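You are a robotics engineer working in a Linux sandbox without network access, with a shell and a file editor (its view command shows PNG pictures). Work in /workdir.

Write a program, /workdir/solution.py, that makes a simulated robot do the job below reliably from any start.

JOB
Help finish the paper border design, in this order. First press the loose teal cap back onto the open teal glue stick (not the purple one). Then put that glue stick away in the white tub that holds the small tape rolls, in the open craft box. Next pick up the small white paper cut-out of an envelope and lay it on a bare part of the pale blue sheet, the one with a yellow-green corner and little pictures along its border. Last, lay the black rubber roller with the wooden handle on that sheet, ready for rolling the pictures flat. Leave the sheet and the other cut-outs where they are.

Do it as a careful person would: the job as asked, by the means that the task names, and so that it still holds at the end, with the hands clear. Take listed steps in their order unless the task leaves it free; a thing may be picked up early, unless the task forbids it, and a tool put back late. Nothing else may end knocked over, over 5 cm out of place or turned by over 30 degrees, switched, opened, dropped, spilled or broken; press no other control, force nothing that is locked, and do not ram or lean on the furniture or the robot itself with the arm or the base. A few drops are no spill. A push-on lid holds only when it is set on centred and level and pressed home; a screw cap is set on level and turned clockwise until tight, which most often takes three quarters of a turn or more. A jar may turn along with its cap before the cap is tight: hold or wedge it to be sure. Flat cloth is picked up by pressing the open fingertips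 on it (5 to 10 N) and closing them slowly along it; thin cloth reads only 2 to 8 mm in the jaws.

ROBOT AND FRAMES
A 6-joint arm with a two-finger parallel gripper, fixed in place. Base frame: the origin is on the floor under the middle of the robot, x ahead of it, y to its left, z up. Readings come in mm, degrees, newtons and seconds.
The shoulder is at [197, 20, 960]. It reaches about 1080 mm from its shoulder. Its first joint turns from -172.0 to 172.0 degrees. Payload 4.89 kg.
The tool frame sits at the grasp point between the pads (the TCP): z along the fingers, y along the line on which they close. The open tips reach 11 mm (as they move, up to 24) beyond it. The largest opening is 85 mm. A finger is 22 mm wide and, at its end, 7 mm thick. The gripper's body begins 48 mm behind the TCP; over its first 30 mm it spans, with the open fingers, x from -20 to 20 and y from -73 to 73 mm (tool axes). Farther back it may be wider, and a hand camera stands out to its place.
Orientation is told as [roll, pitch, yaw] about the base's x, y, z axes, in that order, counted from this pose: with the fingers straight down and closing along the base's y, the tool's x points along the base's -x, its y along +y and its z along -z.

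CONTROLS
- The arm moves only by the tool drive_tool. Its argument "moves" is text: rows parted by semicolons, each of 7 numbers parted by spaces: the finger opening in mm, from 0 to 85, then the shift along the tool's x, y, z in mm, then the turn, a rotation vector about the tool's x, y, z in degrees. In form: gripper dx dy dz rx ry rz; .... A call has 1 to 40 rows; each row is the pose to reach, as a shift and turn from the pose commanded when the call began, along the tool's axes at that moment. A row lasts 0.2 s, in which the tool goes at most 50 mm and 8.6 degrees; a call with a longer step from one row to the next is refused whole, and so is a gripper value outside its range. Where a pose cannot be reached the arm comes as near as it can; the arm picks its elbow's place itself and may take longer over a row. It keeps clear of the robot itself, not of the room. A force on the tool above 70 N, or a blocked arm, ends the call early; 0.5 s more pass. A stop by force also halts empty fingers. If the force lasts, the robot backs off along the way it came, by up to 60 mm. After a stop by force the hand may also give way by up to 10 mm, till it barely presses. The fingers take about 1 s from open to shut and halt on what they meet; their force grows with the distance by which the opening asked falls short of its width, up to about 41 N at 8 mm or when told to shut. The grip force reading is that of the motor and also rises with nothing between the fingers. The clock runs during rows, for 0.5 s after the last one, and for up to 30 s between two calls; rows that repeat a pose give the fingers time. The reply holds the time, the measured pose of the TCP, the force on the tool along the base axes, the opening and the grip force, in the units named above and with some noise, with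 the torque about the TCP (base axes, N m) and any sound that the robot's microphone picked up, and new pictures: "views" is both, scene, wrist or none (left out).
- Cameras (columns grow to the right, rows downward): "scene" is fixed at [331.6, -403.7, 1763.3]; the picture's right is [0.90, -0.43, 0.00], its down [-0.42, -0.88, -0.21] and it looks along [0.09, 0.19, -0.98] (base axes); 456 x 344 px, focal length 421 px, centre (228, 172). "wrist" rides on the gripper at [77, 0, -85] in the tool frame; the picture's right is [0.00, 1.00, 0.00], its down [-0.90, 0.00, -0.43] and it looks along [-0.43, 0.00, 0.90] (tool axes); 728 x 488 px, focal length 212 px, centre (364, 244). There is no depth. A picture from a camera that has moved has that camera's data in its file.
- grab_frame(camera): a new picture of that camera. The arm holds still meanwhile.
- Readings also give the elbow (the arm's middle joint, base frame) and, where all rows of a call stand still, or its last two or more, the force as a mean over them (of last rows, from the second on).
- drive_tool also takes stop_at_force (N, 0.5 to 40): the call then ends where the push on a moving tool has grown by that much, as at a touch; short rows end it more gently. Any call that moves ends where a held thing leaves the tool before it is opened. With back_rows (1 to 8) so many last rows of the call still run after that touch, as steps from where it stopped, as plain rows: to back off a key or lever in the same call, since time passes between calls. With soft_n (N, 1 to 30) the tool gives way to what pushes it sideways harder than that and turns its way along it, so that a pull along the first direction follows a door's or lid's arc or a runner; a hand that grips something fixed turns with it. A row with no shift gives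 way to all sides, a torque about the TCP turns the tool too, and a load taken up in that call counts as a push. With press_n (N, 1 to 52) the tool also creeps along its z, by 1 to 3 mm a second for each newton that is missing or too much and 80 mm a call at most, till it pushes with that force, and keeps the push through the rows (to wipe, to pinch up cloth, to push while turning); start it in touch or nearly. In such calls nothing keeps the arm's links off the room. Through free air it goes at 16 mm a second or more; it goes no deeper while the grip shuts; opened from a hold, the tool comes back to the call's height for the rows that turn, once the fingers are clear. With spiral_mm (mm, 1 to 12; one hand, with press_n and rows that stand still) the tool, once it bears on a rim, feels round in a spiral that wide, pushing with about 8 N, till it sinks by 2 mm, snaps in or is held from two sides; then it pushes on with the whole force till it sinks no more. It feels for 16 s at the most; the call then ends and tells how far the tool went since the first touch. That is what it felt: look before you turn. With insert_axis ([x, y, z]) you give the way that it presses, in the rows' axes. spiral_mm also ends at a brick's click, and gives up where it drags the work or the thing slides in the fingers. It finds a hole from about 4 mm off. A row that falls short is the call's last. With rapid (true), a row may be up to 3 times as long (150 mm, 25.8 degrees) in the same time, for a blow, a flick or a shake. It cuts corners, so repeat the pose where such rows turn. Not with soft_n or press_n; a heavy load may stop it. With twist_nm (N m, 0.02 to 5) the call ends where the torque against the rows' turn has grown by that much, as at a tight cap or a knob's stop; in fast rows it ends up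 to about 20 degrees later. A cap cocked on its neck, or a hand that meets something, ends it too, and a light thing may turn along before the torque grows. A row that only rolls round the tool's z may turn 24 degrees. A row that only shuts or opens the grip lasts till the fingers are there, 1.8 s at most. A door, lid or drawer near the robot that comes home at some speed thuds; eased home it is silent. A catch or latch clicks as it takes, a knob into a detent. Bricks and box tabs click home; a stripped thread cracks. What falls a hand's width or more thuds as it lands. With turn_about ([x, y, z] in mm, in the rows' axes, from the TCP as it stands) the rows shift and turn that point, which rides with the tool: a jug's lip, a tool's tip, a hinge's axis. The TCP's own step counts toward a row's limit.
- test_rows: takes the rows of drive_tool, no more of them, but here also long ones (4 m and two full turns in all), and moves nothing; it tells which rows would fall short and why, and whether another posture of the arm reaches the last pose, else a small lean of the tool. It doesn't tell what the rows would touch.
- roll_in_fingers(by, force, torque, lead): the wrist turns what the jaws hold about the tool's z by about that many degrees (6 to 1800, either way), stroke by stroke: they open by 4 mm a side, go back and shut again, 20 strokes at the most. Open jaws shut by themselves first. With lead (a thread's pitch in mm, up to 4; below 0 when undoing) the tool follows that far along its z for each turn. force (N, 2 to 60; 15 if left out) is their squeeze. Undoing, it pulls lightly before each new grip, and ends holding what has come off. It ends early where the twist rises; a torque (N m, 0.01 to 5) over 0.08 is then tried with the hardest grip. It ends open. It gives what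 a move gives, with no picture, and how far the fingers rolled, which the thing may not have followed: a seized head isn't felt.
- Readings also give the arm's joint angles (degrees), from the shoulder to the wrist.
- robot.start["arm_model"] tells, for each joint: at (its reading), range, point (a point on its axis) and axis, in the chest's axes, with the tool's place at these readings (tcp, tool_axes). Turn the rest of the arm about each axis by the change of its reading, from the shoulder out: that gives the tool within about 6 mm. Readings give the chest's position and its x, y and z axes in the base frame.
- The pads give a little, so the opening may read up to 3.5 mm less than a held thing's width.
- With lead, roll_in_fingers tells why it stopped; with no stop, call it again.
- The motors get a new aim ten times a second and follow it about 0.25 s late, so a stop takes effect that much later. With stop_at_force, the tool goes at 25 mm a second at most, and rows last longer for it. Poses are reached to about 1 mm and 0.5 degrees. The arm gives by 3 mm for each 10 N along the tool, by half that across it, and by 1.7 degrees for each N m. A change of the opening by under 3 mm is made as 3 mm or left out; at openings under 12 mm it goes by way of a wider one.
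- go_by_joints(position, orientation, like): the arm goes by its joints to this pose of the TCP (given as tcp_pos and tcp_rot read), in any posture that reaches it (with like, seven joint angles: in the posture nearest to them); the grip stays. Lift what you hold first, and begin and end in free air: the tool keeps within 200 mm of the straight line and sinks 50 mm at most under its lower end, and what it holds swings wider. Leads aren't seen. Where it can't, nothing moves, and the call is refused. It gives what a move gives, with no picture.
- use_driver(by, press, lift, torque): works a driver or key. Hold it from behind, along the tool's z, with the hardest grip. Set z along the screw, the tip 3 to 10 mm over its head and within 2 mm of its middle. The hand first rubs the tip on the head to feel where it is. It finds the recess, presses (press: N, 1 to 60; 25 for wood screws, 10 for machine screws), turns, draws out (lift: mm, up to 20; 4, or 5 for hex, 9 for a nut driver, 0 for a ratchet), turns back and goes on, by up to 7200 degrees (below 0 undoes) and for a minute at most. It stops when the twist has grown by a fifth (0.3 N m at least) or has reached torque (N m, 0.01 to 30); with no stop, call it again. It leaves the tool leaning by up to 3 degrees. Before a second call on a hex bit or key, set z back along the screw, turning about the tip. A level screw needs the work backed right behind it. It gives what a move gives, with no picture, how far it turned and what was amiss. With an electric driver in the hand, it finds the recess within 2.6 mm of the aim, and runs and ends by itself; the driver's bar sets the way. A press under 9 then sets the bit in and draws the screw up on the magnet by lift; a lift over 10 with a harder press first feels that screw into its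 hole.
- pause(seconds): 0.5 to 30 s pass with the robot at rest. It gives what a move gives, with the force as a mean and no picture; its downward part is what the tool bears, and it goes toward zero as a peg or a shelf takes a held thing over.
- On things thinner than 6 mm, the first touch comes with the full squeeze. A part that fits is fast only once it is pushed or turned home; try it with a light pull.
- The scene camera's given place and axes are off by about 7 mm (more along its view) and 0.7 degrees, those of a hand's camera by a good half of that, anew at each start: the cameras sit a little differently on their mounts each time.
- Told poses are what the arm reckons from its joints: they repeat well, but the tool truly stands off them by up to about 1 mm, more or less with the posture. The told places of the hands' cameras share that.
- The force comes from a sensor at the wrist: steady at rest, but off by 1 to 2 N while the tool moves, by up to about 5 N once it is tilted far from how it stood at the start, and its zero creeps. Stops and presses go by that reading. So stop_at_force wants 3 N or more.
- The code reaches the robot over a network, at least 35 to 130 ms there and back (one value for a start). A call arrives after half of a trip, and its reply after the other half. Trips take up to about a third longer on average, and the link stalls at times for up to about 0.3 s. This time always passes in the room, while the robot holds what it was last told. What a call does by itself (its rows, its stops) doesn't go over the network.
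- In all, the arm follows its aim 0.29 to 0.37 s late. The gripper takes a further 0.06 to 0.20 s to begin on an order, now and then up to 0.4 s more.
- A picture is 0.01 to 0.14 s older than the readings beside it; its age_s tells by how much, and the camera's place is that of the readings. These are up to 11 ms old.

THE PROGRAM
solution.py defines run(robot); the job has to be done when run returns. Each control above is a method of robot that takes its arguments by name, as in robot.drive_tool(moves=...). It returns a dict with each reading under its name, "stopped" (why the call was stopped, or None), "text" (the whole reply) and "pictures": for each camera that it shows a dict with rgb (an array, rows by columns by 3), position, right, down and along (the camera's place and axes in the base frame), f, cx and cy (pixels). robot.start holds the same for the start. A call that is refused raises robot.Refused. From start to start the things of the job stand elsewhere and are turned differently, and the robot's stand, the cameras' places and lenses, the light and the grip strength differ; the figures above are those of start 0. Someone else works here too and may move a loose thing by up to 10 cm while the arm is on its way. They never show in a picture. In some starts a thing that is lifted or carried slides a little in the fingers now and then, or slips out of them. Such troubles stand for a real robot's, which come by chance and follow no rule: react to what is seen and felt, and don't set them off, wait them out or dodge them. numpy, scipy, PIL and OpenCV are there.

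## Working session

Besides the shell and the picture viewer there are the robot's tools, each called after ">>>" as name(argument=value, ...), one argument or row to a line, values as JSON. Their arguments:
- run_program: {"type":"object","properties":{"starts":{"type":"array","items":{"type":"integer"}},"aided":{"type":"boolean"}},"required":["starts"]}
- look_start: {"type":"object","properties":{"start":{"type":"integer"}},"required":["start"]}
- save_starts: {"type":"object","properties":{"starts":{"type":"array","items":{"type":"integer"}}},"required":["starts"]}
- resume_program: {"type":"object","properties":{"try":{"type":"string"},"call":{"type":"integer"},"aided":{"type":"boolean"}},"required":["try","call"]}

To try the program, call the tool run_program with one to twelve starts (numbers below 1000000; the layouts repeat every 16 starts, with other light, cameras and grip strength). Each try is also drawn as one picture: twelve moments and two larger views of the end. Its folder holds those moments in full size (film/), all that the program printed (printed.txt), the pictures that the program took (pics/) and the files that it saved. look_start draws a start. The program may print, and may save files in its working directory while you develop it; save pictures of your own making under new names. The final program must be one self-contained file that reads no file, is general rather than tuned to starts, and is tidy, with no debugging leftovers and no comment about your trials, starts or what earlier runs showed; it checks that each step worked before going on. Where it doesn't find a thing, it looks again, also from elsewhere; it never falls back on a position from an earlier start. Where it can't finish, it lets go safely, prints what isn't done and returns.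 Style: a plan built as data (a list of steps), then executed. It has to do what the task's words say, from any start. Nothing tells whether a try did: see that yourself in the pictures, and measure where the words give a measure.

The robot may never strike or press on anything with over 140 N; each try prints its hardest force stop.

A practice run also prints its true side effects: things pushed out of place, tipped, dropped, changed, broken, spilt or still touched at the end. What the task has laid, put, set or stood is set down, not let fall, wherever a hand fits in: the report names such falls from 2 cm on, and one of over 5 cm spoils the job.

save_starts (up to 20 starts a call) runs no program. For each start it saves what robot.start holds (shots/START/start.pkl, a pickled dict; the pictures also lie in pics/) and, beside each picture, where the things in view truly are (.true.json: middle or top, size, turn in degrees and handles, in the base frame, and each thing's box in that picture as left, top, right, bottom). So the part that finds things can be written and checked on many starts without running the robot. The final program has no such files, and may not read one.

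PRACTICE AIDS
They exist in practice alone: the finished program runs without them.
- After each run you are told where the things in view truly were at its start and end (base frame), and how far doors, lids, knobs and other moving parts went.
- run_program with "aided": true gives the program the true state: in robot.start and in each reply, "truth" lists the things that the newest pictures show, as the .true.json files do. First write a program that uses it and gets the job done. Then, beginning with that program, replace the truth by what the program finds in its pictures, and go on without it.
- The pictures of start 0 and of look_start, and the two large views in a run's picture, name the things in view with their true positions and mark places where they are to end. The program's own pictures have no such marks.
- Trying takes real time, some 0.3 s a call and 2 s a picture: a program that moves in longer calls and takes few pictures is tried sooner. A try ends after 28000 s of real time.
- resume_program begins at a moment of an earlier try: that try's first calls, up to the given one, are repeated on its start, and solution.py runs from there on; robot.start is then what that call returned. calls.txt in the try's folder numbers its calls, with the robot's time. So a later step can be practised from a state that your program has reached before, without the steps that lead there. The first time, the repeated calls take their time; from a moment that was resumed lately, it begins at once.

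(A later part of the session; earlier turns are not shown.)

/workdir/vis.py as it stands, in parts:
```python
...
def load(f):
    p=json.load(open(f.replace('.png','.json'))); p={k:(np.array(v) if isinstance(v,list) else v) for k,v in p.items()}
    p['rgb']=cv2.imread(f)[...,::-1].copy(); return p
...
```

```bash
cd /workdir; ls; cat lib0.py; cat vis.py; cat m.py
```

```text
dump.py
exp1.py
exp10.py
exp11.py
exp2.py
exp3.py
exp4.py
exp5.py
exp6.py
exp7.py
exp8.py
exp9.py
lib0.py
m.py
mont.py
pics
runs
shots
solution.py
start0
v
vis.py
import numpy as np, pickle
from scipy.spatial.transform import Rotation as Rot
R0=np.diag([-1.,1.,-1.])
def rot_of(r): return Rot.from_euler('xyz',r,degrees=True).as_matrix()@R0
def down(yaw=0,pitch=0,roll=0): return rot_of([roll,pitch,yaw])
class Arm:
    def __init__(s,robot):
        s.r=robot; s.last=robot.start; s.grip=85. if robot.start['opening']>80 else robot.start['opening']; s.log=[]
    @property
    def p(s): return np.array(s.last['tcp_pos'],float)
    @property
    def R(s): return rot_of(s.last['tcp_rot'])
    def show(s,tag=''):
        l=s.last
        print(tag,'t',l['clock'],l['tcp_pos'],l['tcp_rot'],'F',l['force'],'T',l['ft_torque'],'op',l['opening'],l['finger_force'],(l['stopped'] or '')[:60],{k:l[k] for k in l if not k.startswith(('joints allow','stopped in')) and k not in('clock','tcp_pos','tcp_rot','force','ft_torque','opening','finger_force','stopped','text','pictures','joint angles','elbow','chest position','chest axes','truth','arm_model')})
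    def rows(s,rows,views='none',**k):
        t='; '.join(' '.join('%.2f'%v for v in r) for r in rows)
        s.last=s.r.drive_tool(moves=t,views=views,**k)
        s.grip=rows[-1][0]
        if s.last.get('pictures'): s.log.append(s.last)
        return s.last
    def move(s,p=None,R=None,grip=None,step=45,astep=8,hold=1,views='none',**k):
        p=s.p if p is None else np.array(p,float); R=s.R if R is None else R
        g=s.grip if grip is None else grip
        d=s.R.T@(p-s.p); w=Rot.from_matrix(s.R.T@R).as_rotvec(degrees=True)
        n=max(1,int(np.ceil(max(np.linalg.norm(d)/step,np.linalg.norm(w)/astep))))
        if n>38:
            f=38/n
            s.rows([[g,*(d*i/n),*(w*i/n)] for i in range(1,39)],**k)
            if s.last['stopped']: return s.last
            return s.move(p,R,grip,step,astep,hold,views,**k)
        rows=[[g,*(d*i/n),*(w*i/n)] for i in range(1,n+1)]
        rows+=[rows[-1]]*hold
        return s.rows(rows,views,**k)
    def jaws(s,g,n=2,views='none',**k): return s.rows([[g,0,0,0,0,0,0]]*n,views,**k)
    def save(s): pickle.dump(s.log,open('log.pkl','wb'))
def tr(a,*names):
    t=a.last['truth']; t=t['things'] if isinstance(t,dict) else t
    for x in t:
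        if any(x['name']==n for n in names): print('   TRUTH',{k:v for k,v in x.items() if k not in('box','corners')})
def side(head,tilt,flip=False):
    h,t=np.radians([head,tilt])
    z=np.array([np.cos(h)*np.cos(t),np.sin(h)*np.cos(t),-np.sin(t)])
    x=np.array([-np.sin(h),np.cos(h),0.])*(-1 if flip else 1)
    return np.stack([x,np.cross(z,x),z],1)
def path(a,poses,grip,step=45,astep=8):
    rows=[];p0,R0_=a.p,a.R
    pp,RR=p0,R0_
    for p,R in poses:
        p=np.array(p,float); w=Rot.from_matrix(RR.T@R).as_rotvec()
        n=max(1,int(np.ceil(max(np.linalg.norm(p-pp)/step,np.degrees(np.linalg.norm(w))/astep))))
        for i in range(1,n+1):
            Ri=RR@Rot.from_rotvec(w*i/n).as_matrix()
            rows.append([grip,*(R0_.T@(pp+(p-pp)*i/n-p0)),*Rot.from_matrix(R0_.T@Ri).as_rotvec(degrees=True)])
        pp,RR=p,R
    return rows
def txt(rows): return '; '.join(' '.join('%.2f'%v for v in r) for r in rows)
import json, cv2, numpy as np
def load(f):
    p=json.load(open(f.replace('.png','.json'))); p={k:(np.array(v) if isinstance(v,list) else v) for k,v in p.items()}
    p['rgb']=cv2.imread(f)[...,::-1].copy(); return p
def proj(p,X):
    d=np.asarray(X,float)-p['position']; z=d@p['along']
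    return np.stack([p['cx']+p['f']*(d@p['right'])/z,p['cy']+p['f']*(d@p['down'])/z],-1),z
def ortho(p,x0,x1,y0,y1,z=750,s=1.):
    X,Y=np.meshgrid(np.arange(x0,x1,s),np.arange(y0,y1,s),indexing='ij')
    uv,d=proj(p,np.stack([X,Y,np.full_like(X,z,dtype=float)],-1)); uv[d<=0]=-9
    uv=uv.astype(np.float32)-.5
    return cv2.remap(p['rgb'],uv[...,0],uv[...,1],cv2.INTER_CUBIC)
def grid(im,x0,y0,s,st=100):
    im=im[...,::-1].copy()
    for x in range(-2000,2000,st):
        r=int((x-x0)/s)
        if 0<=r<im.shape[0]: cv2.line(im,(0,r),(12,r),(255,255,0)); cv2.putText(im,str(x),(14,r+4),0,.4,(255,255,0))
        c=int((x-y0)/s)
        if 0<=c<im.shape[1]: cv2.line(im,(c,0),(c,12),(255,255,0)); cv2.putText(im,str(x),(c-14,24),0,.4,(255,255,0))
    return im
import sys, cv2, numpy as np
# m.py out cols scale files...
out,cols,sc=sys.argv[1],int(sys.argv[2]),float(sys.argv[3])
ims=[]
for f in sys.argv[4:]:
    crop=None
    if '@' in f: f,c=f.split('@'); crop=list(map(int,c.split(',')))
    im=cv2.imread(f)
    if crop: im=im[crop[1]:crop[3],crop[0]:crop[2]]
    im=cv2.resize(im,None,fx=sc,fy=sc,interpolation=cv2.INTER_CUBIC if sc>=1 else cv2.INTER_AREA)
    cv2.putText(im,'/'.join(f.split('/')[-3:]).replace('pics/','').replace('.png',''),(4,14),0,.45,(0,255,0),1)
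    ims.append(im)
H=max(i.shape[0] for i in ims);W=max(i.shape[1] for i in ims)
rows=(len(ims)+cols-1)//cols
o=np.zeros((rows*H,cols*W,3),np.uint8)
for k,i in enumerate(ims): o[k//cols*H:k//cols*H+i.shape[0],k%cols*W:k%cols*W+i.shape[1]]=i
cv2.imwrite(out,o)
```

```bash
cd /workdir; cat exp11.py; cat exp10.py; ls runs; ls runs/012_start1 runs/012_start1/pics | head -60
```

```text
def run(robot):
    a=Arm(robot)
    T={t['name']:t for t in reversed(robot.start['truth']['things'] if isinstance(robot.start['truth'],dict) else robot.start['truth'])}
    o=np.array(T['envelope cut-out']['centre'])-[715,-304,750]; o[2]=0
    def see(tag,x,y,z,yaw=0,nadir=True,shift=True):
        p=np.array([x,y,z],float)+(o if shift else 0)
        if nadir: p[:2]+=77*np.array([np.cos(np.radians(yaw)),np.sin(np.radians(yaw))])
        d=p[:2]-[60,0]; r=np.linalg.norm(d)
        if r>820: p[:2]=np.array([60,0])+d*820/r
        a.move(p,down(yaw),hold=2,views='wrist'); a.last['tag']=tag
    for x,y in ((490,-720),(700,-650),(730,-350),(490,-350),(490,50),(730,50)): see('survey',x,y,1060)
    see('sheet',560,110,990)
    see('tub',483,-97,890); see('tub',500,-150,900,-45)
    see('stick',485,-355,890,-25); see('stick',485,-355,870,-25)
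    for yaw in (-160,-40,80): see('cal',680,-370,880,yaw,False)
    see('cal',760,-450,900,20,False); see('cal',640,-300,860,-20,False)
    see('env',715,-304,830); see('cap',850,-300,830); see('cap',850,-300,820,-30,False)
    a.move(np.array([780,-340,790])+o,down(0),grip=0); a.move(np.array([780,-340,765])+o,step=3,stop_at_force=3); a.last['tag']='touch'; a.log.append(a.last)
    a.move(a.p+[0,0,130],grip=85)
    r=T['rubber roller']['centre']
    see('roller',r[0],r[1],920,-45,shift=False); see('roller',r[0]+60,r[1]+80,920,-70,shift=False)
    see('edge',410,-335,900,-90)
    a.save()
def t2(a):
    t=a.last['truth']; t=t['things'] if isinstance(t,dict) else t
    print('    ',[(x['name'][5:],x['centre'],x['tilt']) for x in t if x['name'] in('glue stick','glue stick cap') and x['centre'][1]>-385])
    return [np.array(x['centre'])*[1,1,0] for x in t if x['name']=='glue stick' and x['centre'][1]>-385][0]
def run(robot):
    a=Arm(robot); a.grip=0
    Y=65; Rd=down(Y); u=Rd[:,0]; v=Rd[:,1]
    a.jaws(0,views='wrist');s=t2(a)
    for off in ([0,1.5],[1.5,0],[-1.5,0],[1,-1.5],[0,2.5],[-1.5,-1.5]):
        c=s+off[0]*u+off[1]*v+[0,0,830]
        def pose(du,dz,th):
            R=Rd@Rot.from_rotvec([0,-th,0],degrees=True).as_matrix()
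            assert th==0 or R[2,0]<0
            return c+du*u+[0,0,dz]-28.2*R[:,2],R
        a.move(*pose(3.5,8,16));a.move(*pose(3.5,8,16))
        P=[pose(3.5,4,16),pose(3.5,.8,16),pose(3.5,.8,16),pose(1,.8,16),pose(-2,.8,16),pose(-2,0,13),pose(-2,-.7,10),pose(-2,-1.5,7),pose(-2,-2.5,4),pose(-1.5,-4,1),pose(0,-6,0),pose(0,-8,0),pose(0,-8,0)]
        a.rows(path(a,P,0),stop_at_force=4,views='wrist');a.show('in %s'%off);t2(a)
        a.move([*a.p[:2],868],step=5,views='wrist');s=t2(a)
    a.save()
002_start0
003_start0
004_start0
005_start0
006_start0
007_start0
008_start0
009_start0
010_start0
011_start0
012_start1
012_start10
012_start13
012_start14
012_start2
012_start4
012_start7
012_start9
runs/012_start1:
calls.txt
film
film.png
log.pkl
pics
printed.txt
solution.py

runs/012_start1/pics:
000_scene.json
000_scene.png
000_wrist.json
000_wrist.png
001_wrist.json
001_wrist.png
002_wrist.json
002_wrist.png
004_wrist.json
004_wrist.png
005_wrist.json
005_wrist.png
006_wrist.json
006_wrist.png
008_wrist.json
008_wrist.png
009_wrist.json
009_wrist.png
010_wrist.json
010_wrist.png
012_wrist.json
012_wrist.png
013_wrist.json
013_wrist.png
014_wrist.json
014_wrist.png
016_wrist.json
016_wrist.png
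017_wrist.json
017_wrist.png
019_wrist.json
019_wrist.png
020_wrist.json
020_wrist.png
022_wrist.json
022_wrist.png
023_wrist.json
023_wrist.png
024_wrist.json
024_wrist.png
026_wrist.json
026_wrist.png
031_wrist.json
031_wrist.png
032_wrist.json
032_wrist.png
034_wrist.json
034_wrist.png
```

View /workdir/start0/pics/000_scene.png

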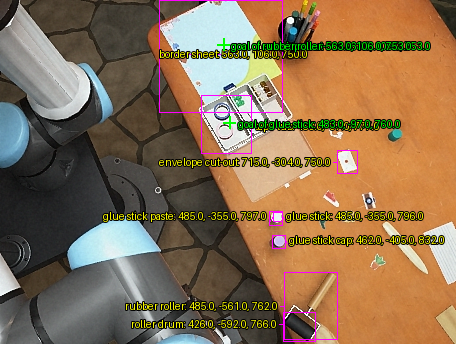

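```bash
cd /workdir; P=runs/012_start1/pics; python3 m.py v/a.png 2 1 $P/001_wrist.png $P/002_wrist.png $P/004_wrist.png $P/005_wrist.png $P/006_wrist.png $P/008_wrist.png; python3 - <<'E'
import pickle
L=pickle.load(open('runs/012_start1/log.pkl','rb'))
for l in L: print(l['tag'],l['clock'],l['tcp_pos'],l['tcp_rot'])
print(L[0]['truth'].keys() if isinstance(L[0]['truth'],dict) else L[0]['truth'][:3])
print({k:(v if k!='rgb' else v.shape) for k,v in L[0]['pictures']['wrist'].items()})
s=pickle.load(open('shots/1/start.pkl','rb'))
print(s.keys()); print(s['arm_model'])
E
```

```text
survey 3.0 [478.6, -705.1, 1059.9] [0.0, -0.1, 0.0]
survey 5.1 [625.8, -593.3, 1059.5] [0.0, -0.1, 0.0]
survey 7.5 [756.9, -400.0, 1059.9] [0.0, -0.1, 0.0]
survey 9.8 [516.9, -400.4, 1061.2] [0.0, 0.5, 0.0]
survey 12.8 [517.1, -0.3, 1060.4] [0.2, -0.1, -0.1]
survey 15.2 [756.9, 0.6, 1060.0] [-0.2, -0.1, -0.1]
sheet 17.3 [586.7, 59.7, 990.3] [0.1, 0.1, 0.4]
tub 19.7 [509.0, -146.6, 889.9] [0.1, 0.1, 0.0]
tub 22.1 [504.6, -254.8, 900.3] [-0.2, -0.1, -45.2]
stick 24.2 [504.6, -437.4, 889.3] [0.0, -0.1, -25.3]
stick 25.6 [504.8, -437.3, 870.6] [0.0, -0.1, -24.8]
cal 30.2 [630.6, -419.8, 879.8] [-0.1, 0.0, -159.9]
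cal 34.3 [629.6, -420.3, 880.5] [0.1, -0.1, -40.2]
cal 38.7 [629.9, -419.6, 880.3] [0.1, -0.2, 80.0]
cal 41.5 [710.4, -500.3, 899.6] [-0.1, 0.1, 20.2]
cal 43.9 [590.5, -349.8, 859.5] [-0.2, 0.1, -20.2]
env 45.8 [741.8, -353.1, 831.2] [-0.1, -0.4, 0.3]
cap 47.4 [814.0, -322.9, 829.9] [0.3, 0.1, -0.2]
cap 49.4 [799.5, -351.1, 820.5] [-0.2, 0.2, -29.8]
touch 53.4 [729.8, -390.1, 773.1] [0.0, -0.2, -0.1]
roller 57.7 [477.4, -618.4, 919.3] [0.1, -0.2, -44.8]
roller 59.7 [509.6, -556.9, 920.6] [-0.1, 0.2, -70.1]
edge 61.6 [359.9, -461.9, 900.4] [0.0, 0.2, -90.1]
[{'name': 'glue stick', 'centre': [435.0, -405.0, 796.0], 'size': [25.0, 25.0, 68.0], 'yaw': -90.0, 'tilt': 0, 'foot_top_z': [762.0, 830.0]}, {'name': 'tape tub', 'centre': [433.0, -147.0, 777.0], 'size': [123.0, 73.0, 46.0], 'yaw': -86.0, 'tilt': 0, 'foot_top_z': [754.0, 800.0]}, {'name': 'envelope cut-out', 'centre': [665.0, -354.0, 750.0], 'corners': [[685.0, -331.0, 750.0], [652.0, -327.0, 750.0], [645.0, -378.0, 751.0], [678.0, -383.0, 751.0]], 'top_z': 751.0, 'own_corners': [[652.0, -327.0, 750.0], [645.0, -378.0, 751.0], [678.0, -383.0, 751.0], [685.0, -331.0, 750.0]], 'lies_open': 1.0}]
{'position': array([ 401.8, -703.3, 1142.8]), 'right': array([1.e-04, 1.e+00, 0.e+00]), 'down': array([ 0.9025, -0.    ,  0.4308]), 'along': array([ 4.308e-01, -1.000e-04, -9.025e-01]), 'f': 212.4, 'cx': 364.0, 'cy': 244.0, 'age_s': 0.032, 'rgb': (488, 728, 3)}
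dict_keys(['stopped', 'text', 'clock', 'tcp_pos', 'tcp_rot', 'force', 'ft_torque', 'opening', 'finger_force', 'joint angles', 'elbow', 'chest position', 'chest axes', 'pictures', 'arm_model'])
{'at': [-67.74, -8.71, 0.0, 107.02, 98.3, 89.93, -67.72], 'range': [[-170.0, 170.0], [-95.0, 112.0], [0.0, 0.0], [2.0, 164.0], [-66.0, 273.0], [-170.0, 170.0], [-175.0, 175.0]], 'point': [[60.0, 0.0, 0.0], [187.7, 52.3, 0.0], [187.7, 52.3, 0.0], [42.1, 62.2, 420.1], [189.0, -296.8, 363.5], [306.6, -248.7, 363.5], [344.5, -341.1, 263.4]], 'axis': [[0.0, 0.0, 1.0], [0.9255, 0.3788, 0.0], [0.0, 0.0, 0.0], [0.9255, 0.3788, 0.0], [-0.9255, -0.3788, 0.0], [-0.3788, 0.9255, 0.0001], [0.0011, 0.0006, -1.0]], 'slides': [False, False, False, False, False, False, False], 'tcp': [344.7, -341.1, 121.4], 'tool_axes': [[-1.0, 0.0003, -0.0011], [0.0003, 1.0, 0.0006], [0.0011, 0.0006, -1.0]]}
```

View /workdir/v/a.png

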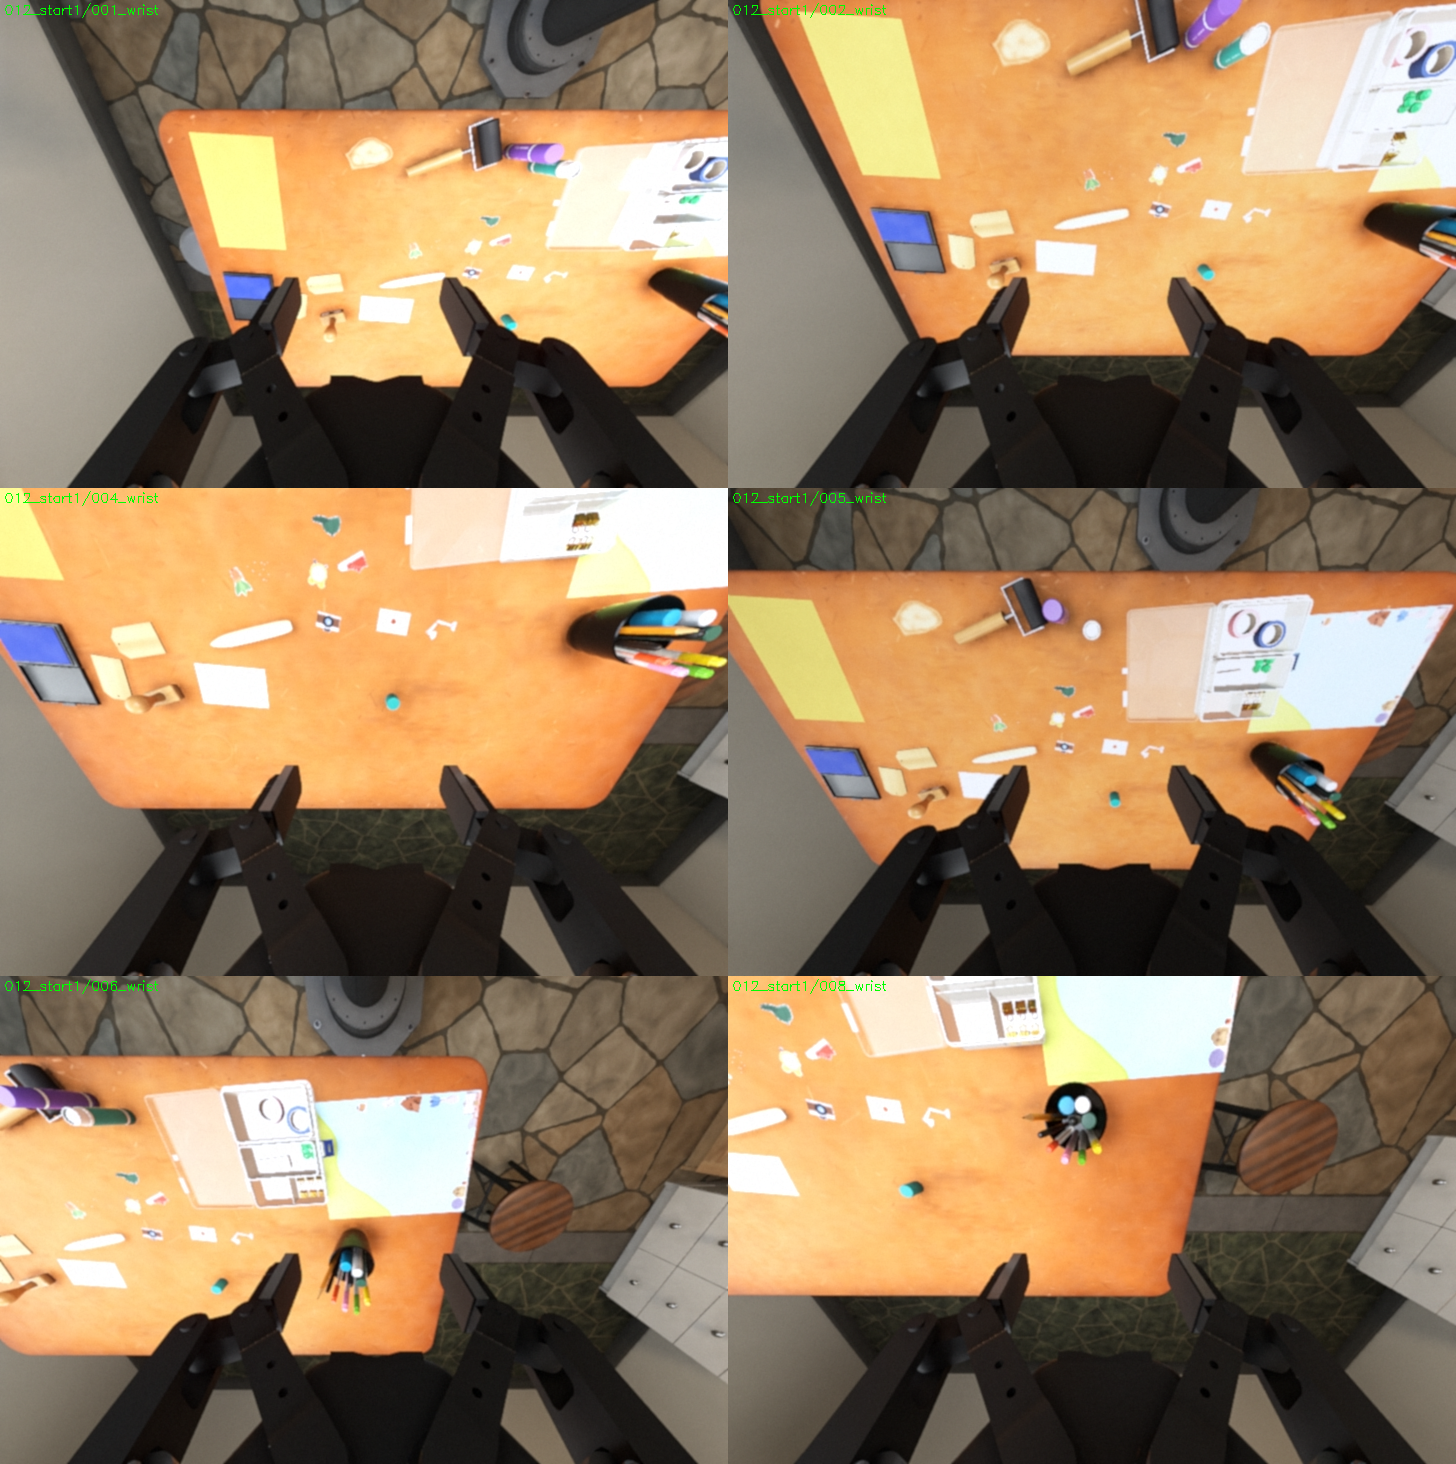

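```bash
cd /workdir; P=runs/012_start1/pics; python3 m.py v/a.png 4 1 $(for n in 009 010 012 013 014 016 017 019 020 022 023 024 026 031 032 034; do echo $P/${n}_wrist.png@150,0,580,300; done)
```

```text
(no output)
```

View /workdir/v/a.png

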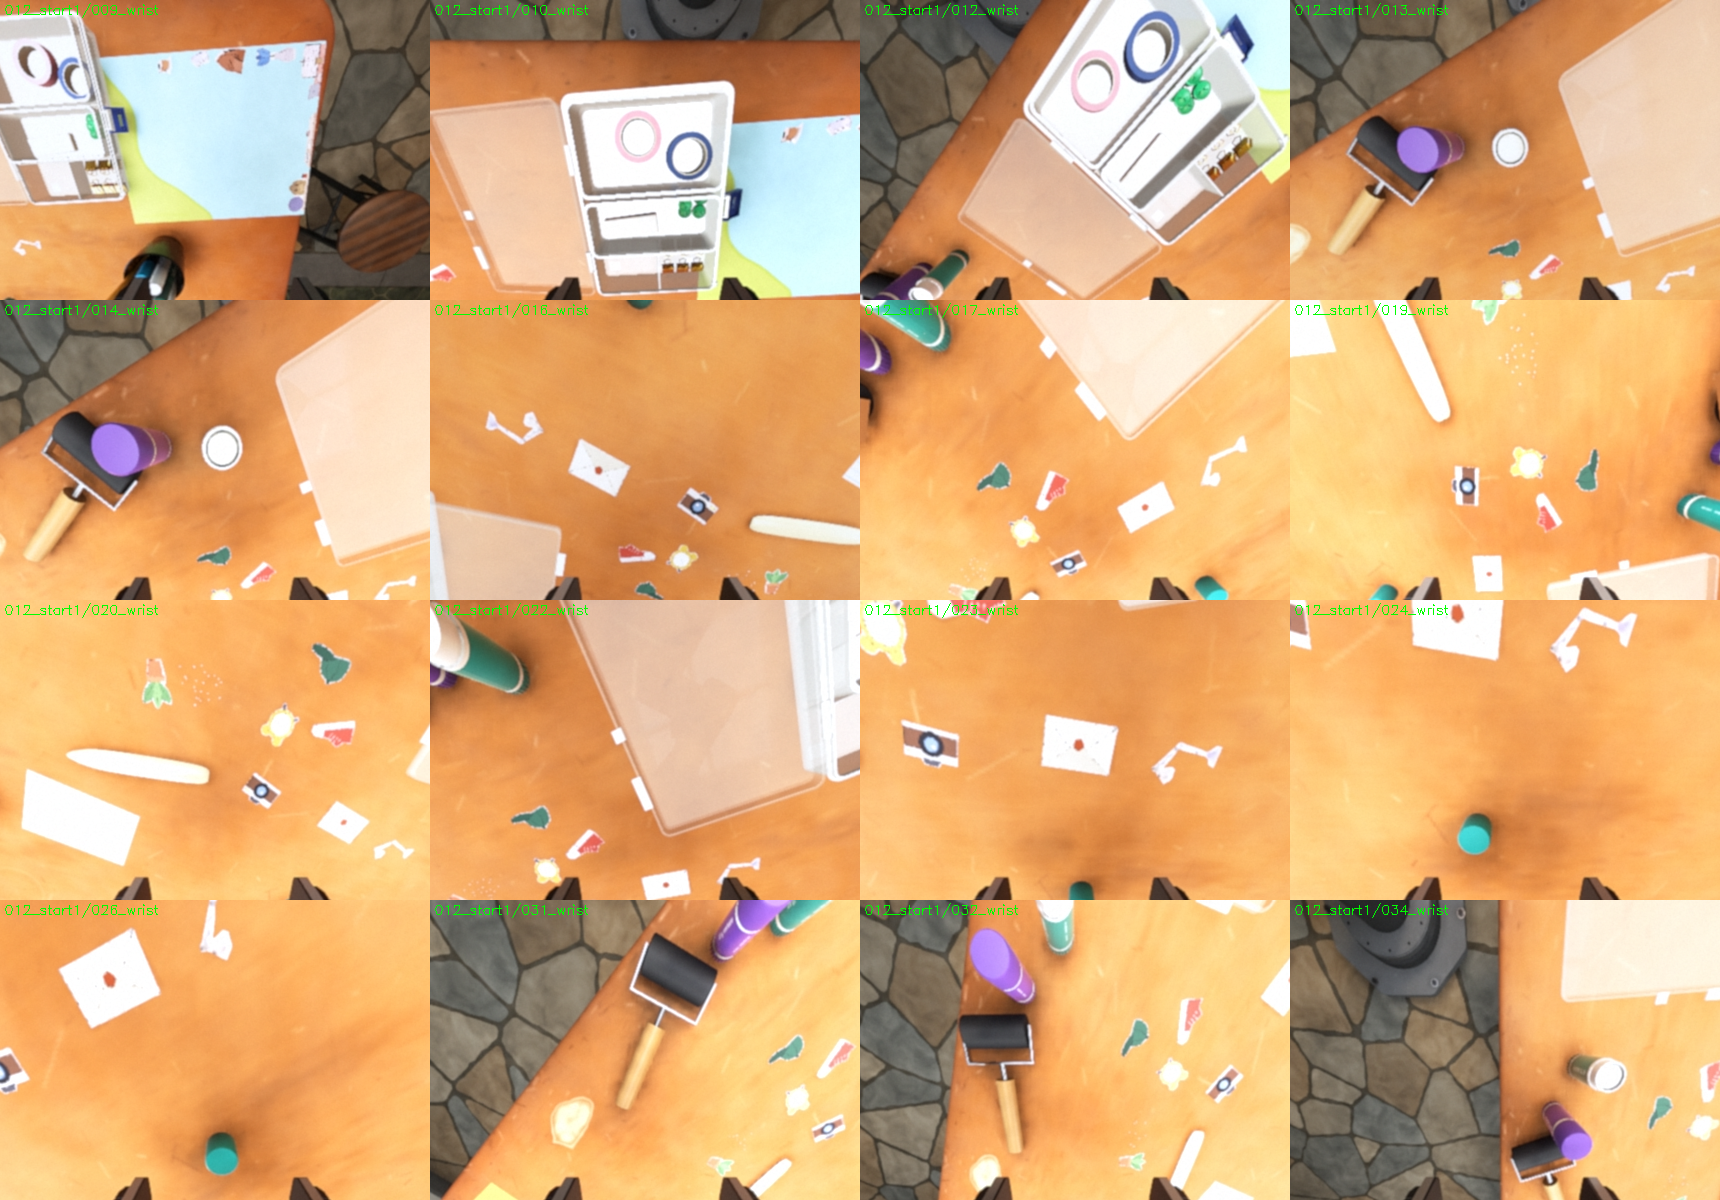

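```bash
cd /workdir; python3 m.py v/a.png 4 0.66 $(for s in 2 4 7 9 10 13 14; do P=runs/012_start$s/pics; ls $P/*_wrist.png | sed -n '2p;4p;5p;6p'; done)
```

```text
(no output)
```

View /workdir/v/a.png

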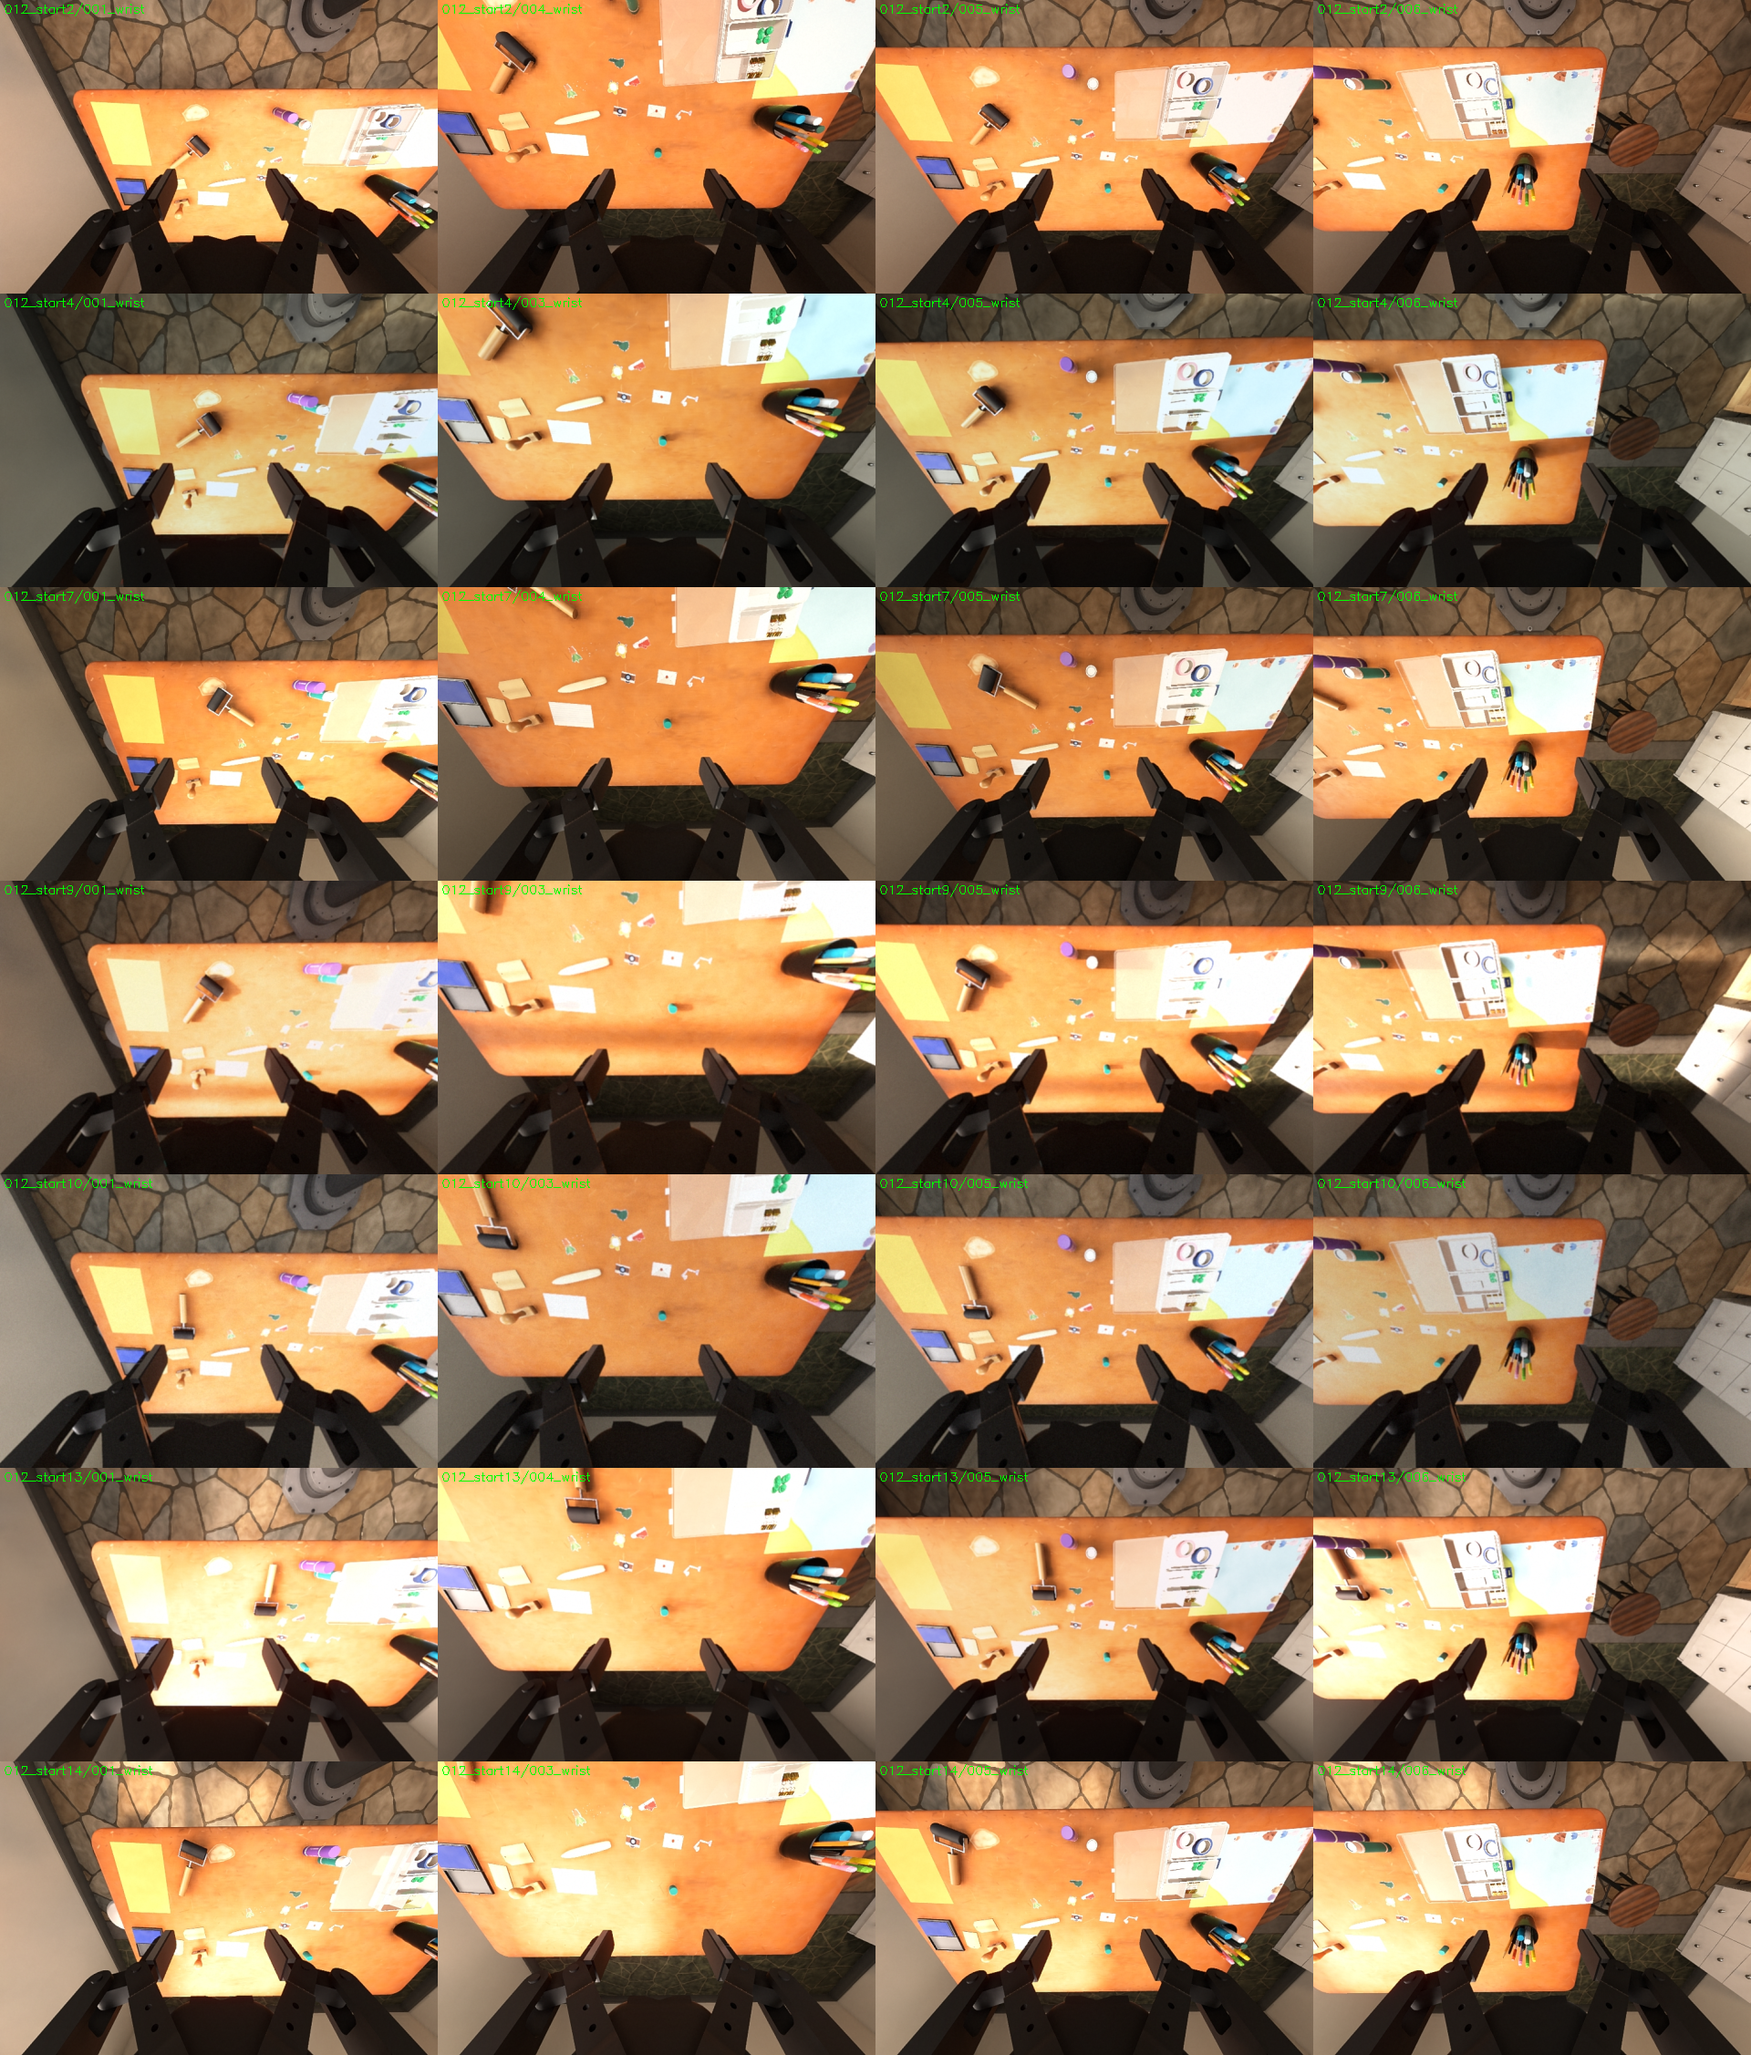

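```bash
cd /workdir; python3 m.py v/a.png 6 0.75 $(for s in 2 4 7 9 10 13 14; do P=runs/012_start$s/pics; ls $P/*_wrist.png | sed -n '8p;9p;12p;18p;19p;21p' | sed 's/$/@160,0,570,300/'; done)
```

```text
(no output)
```

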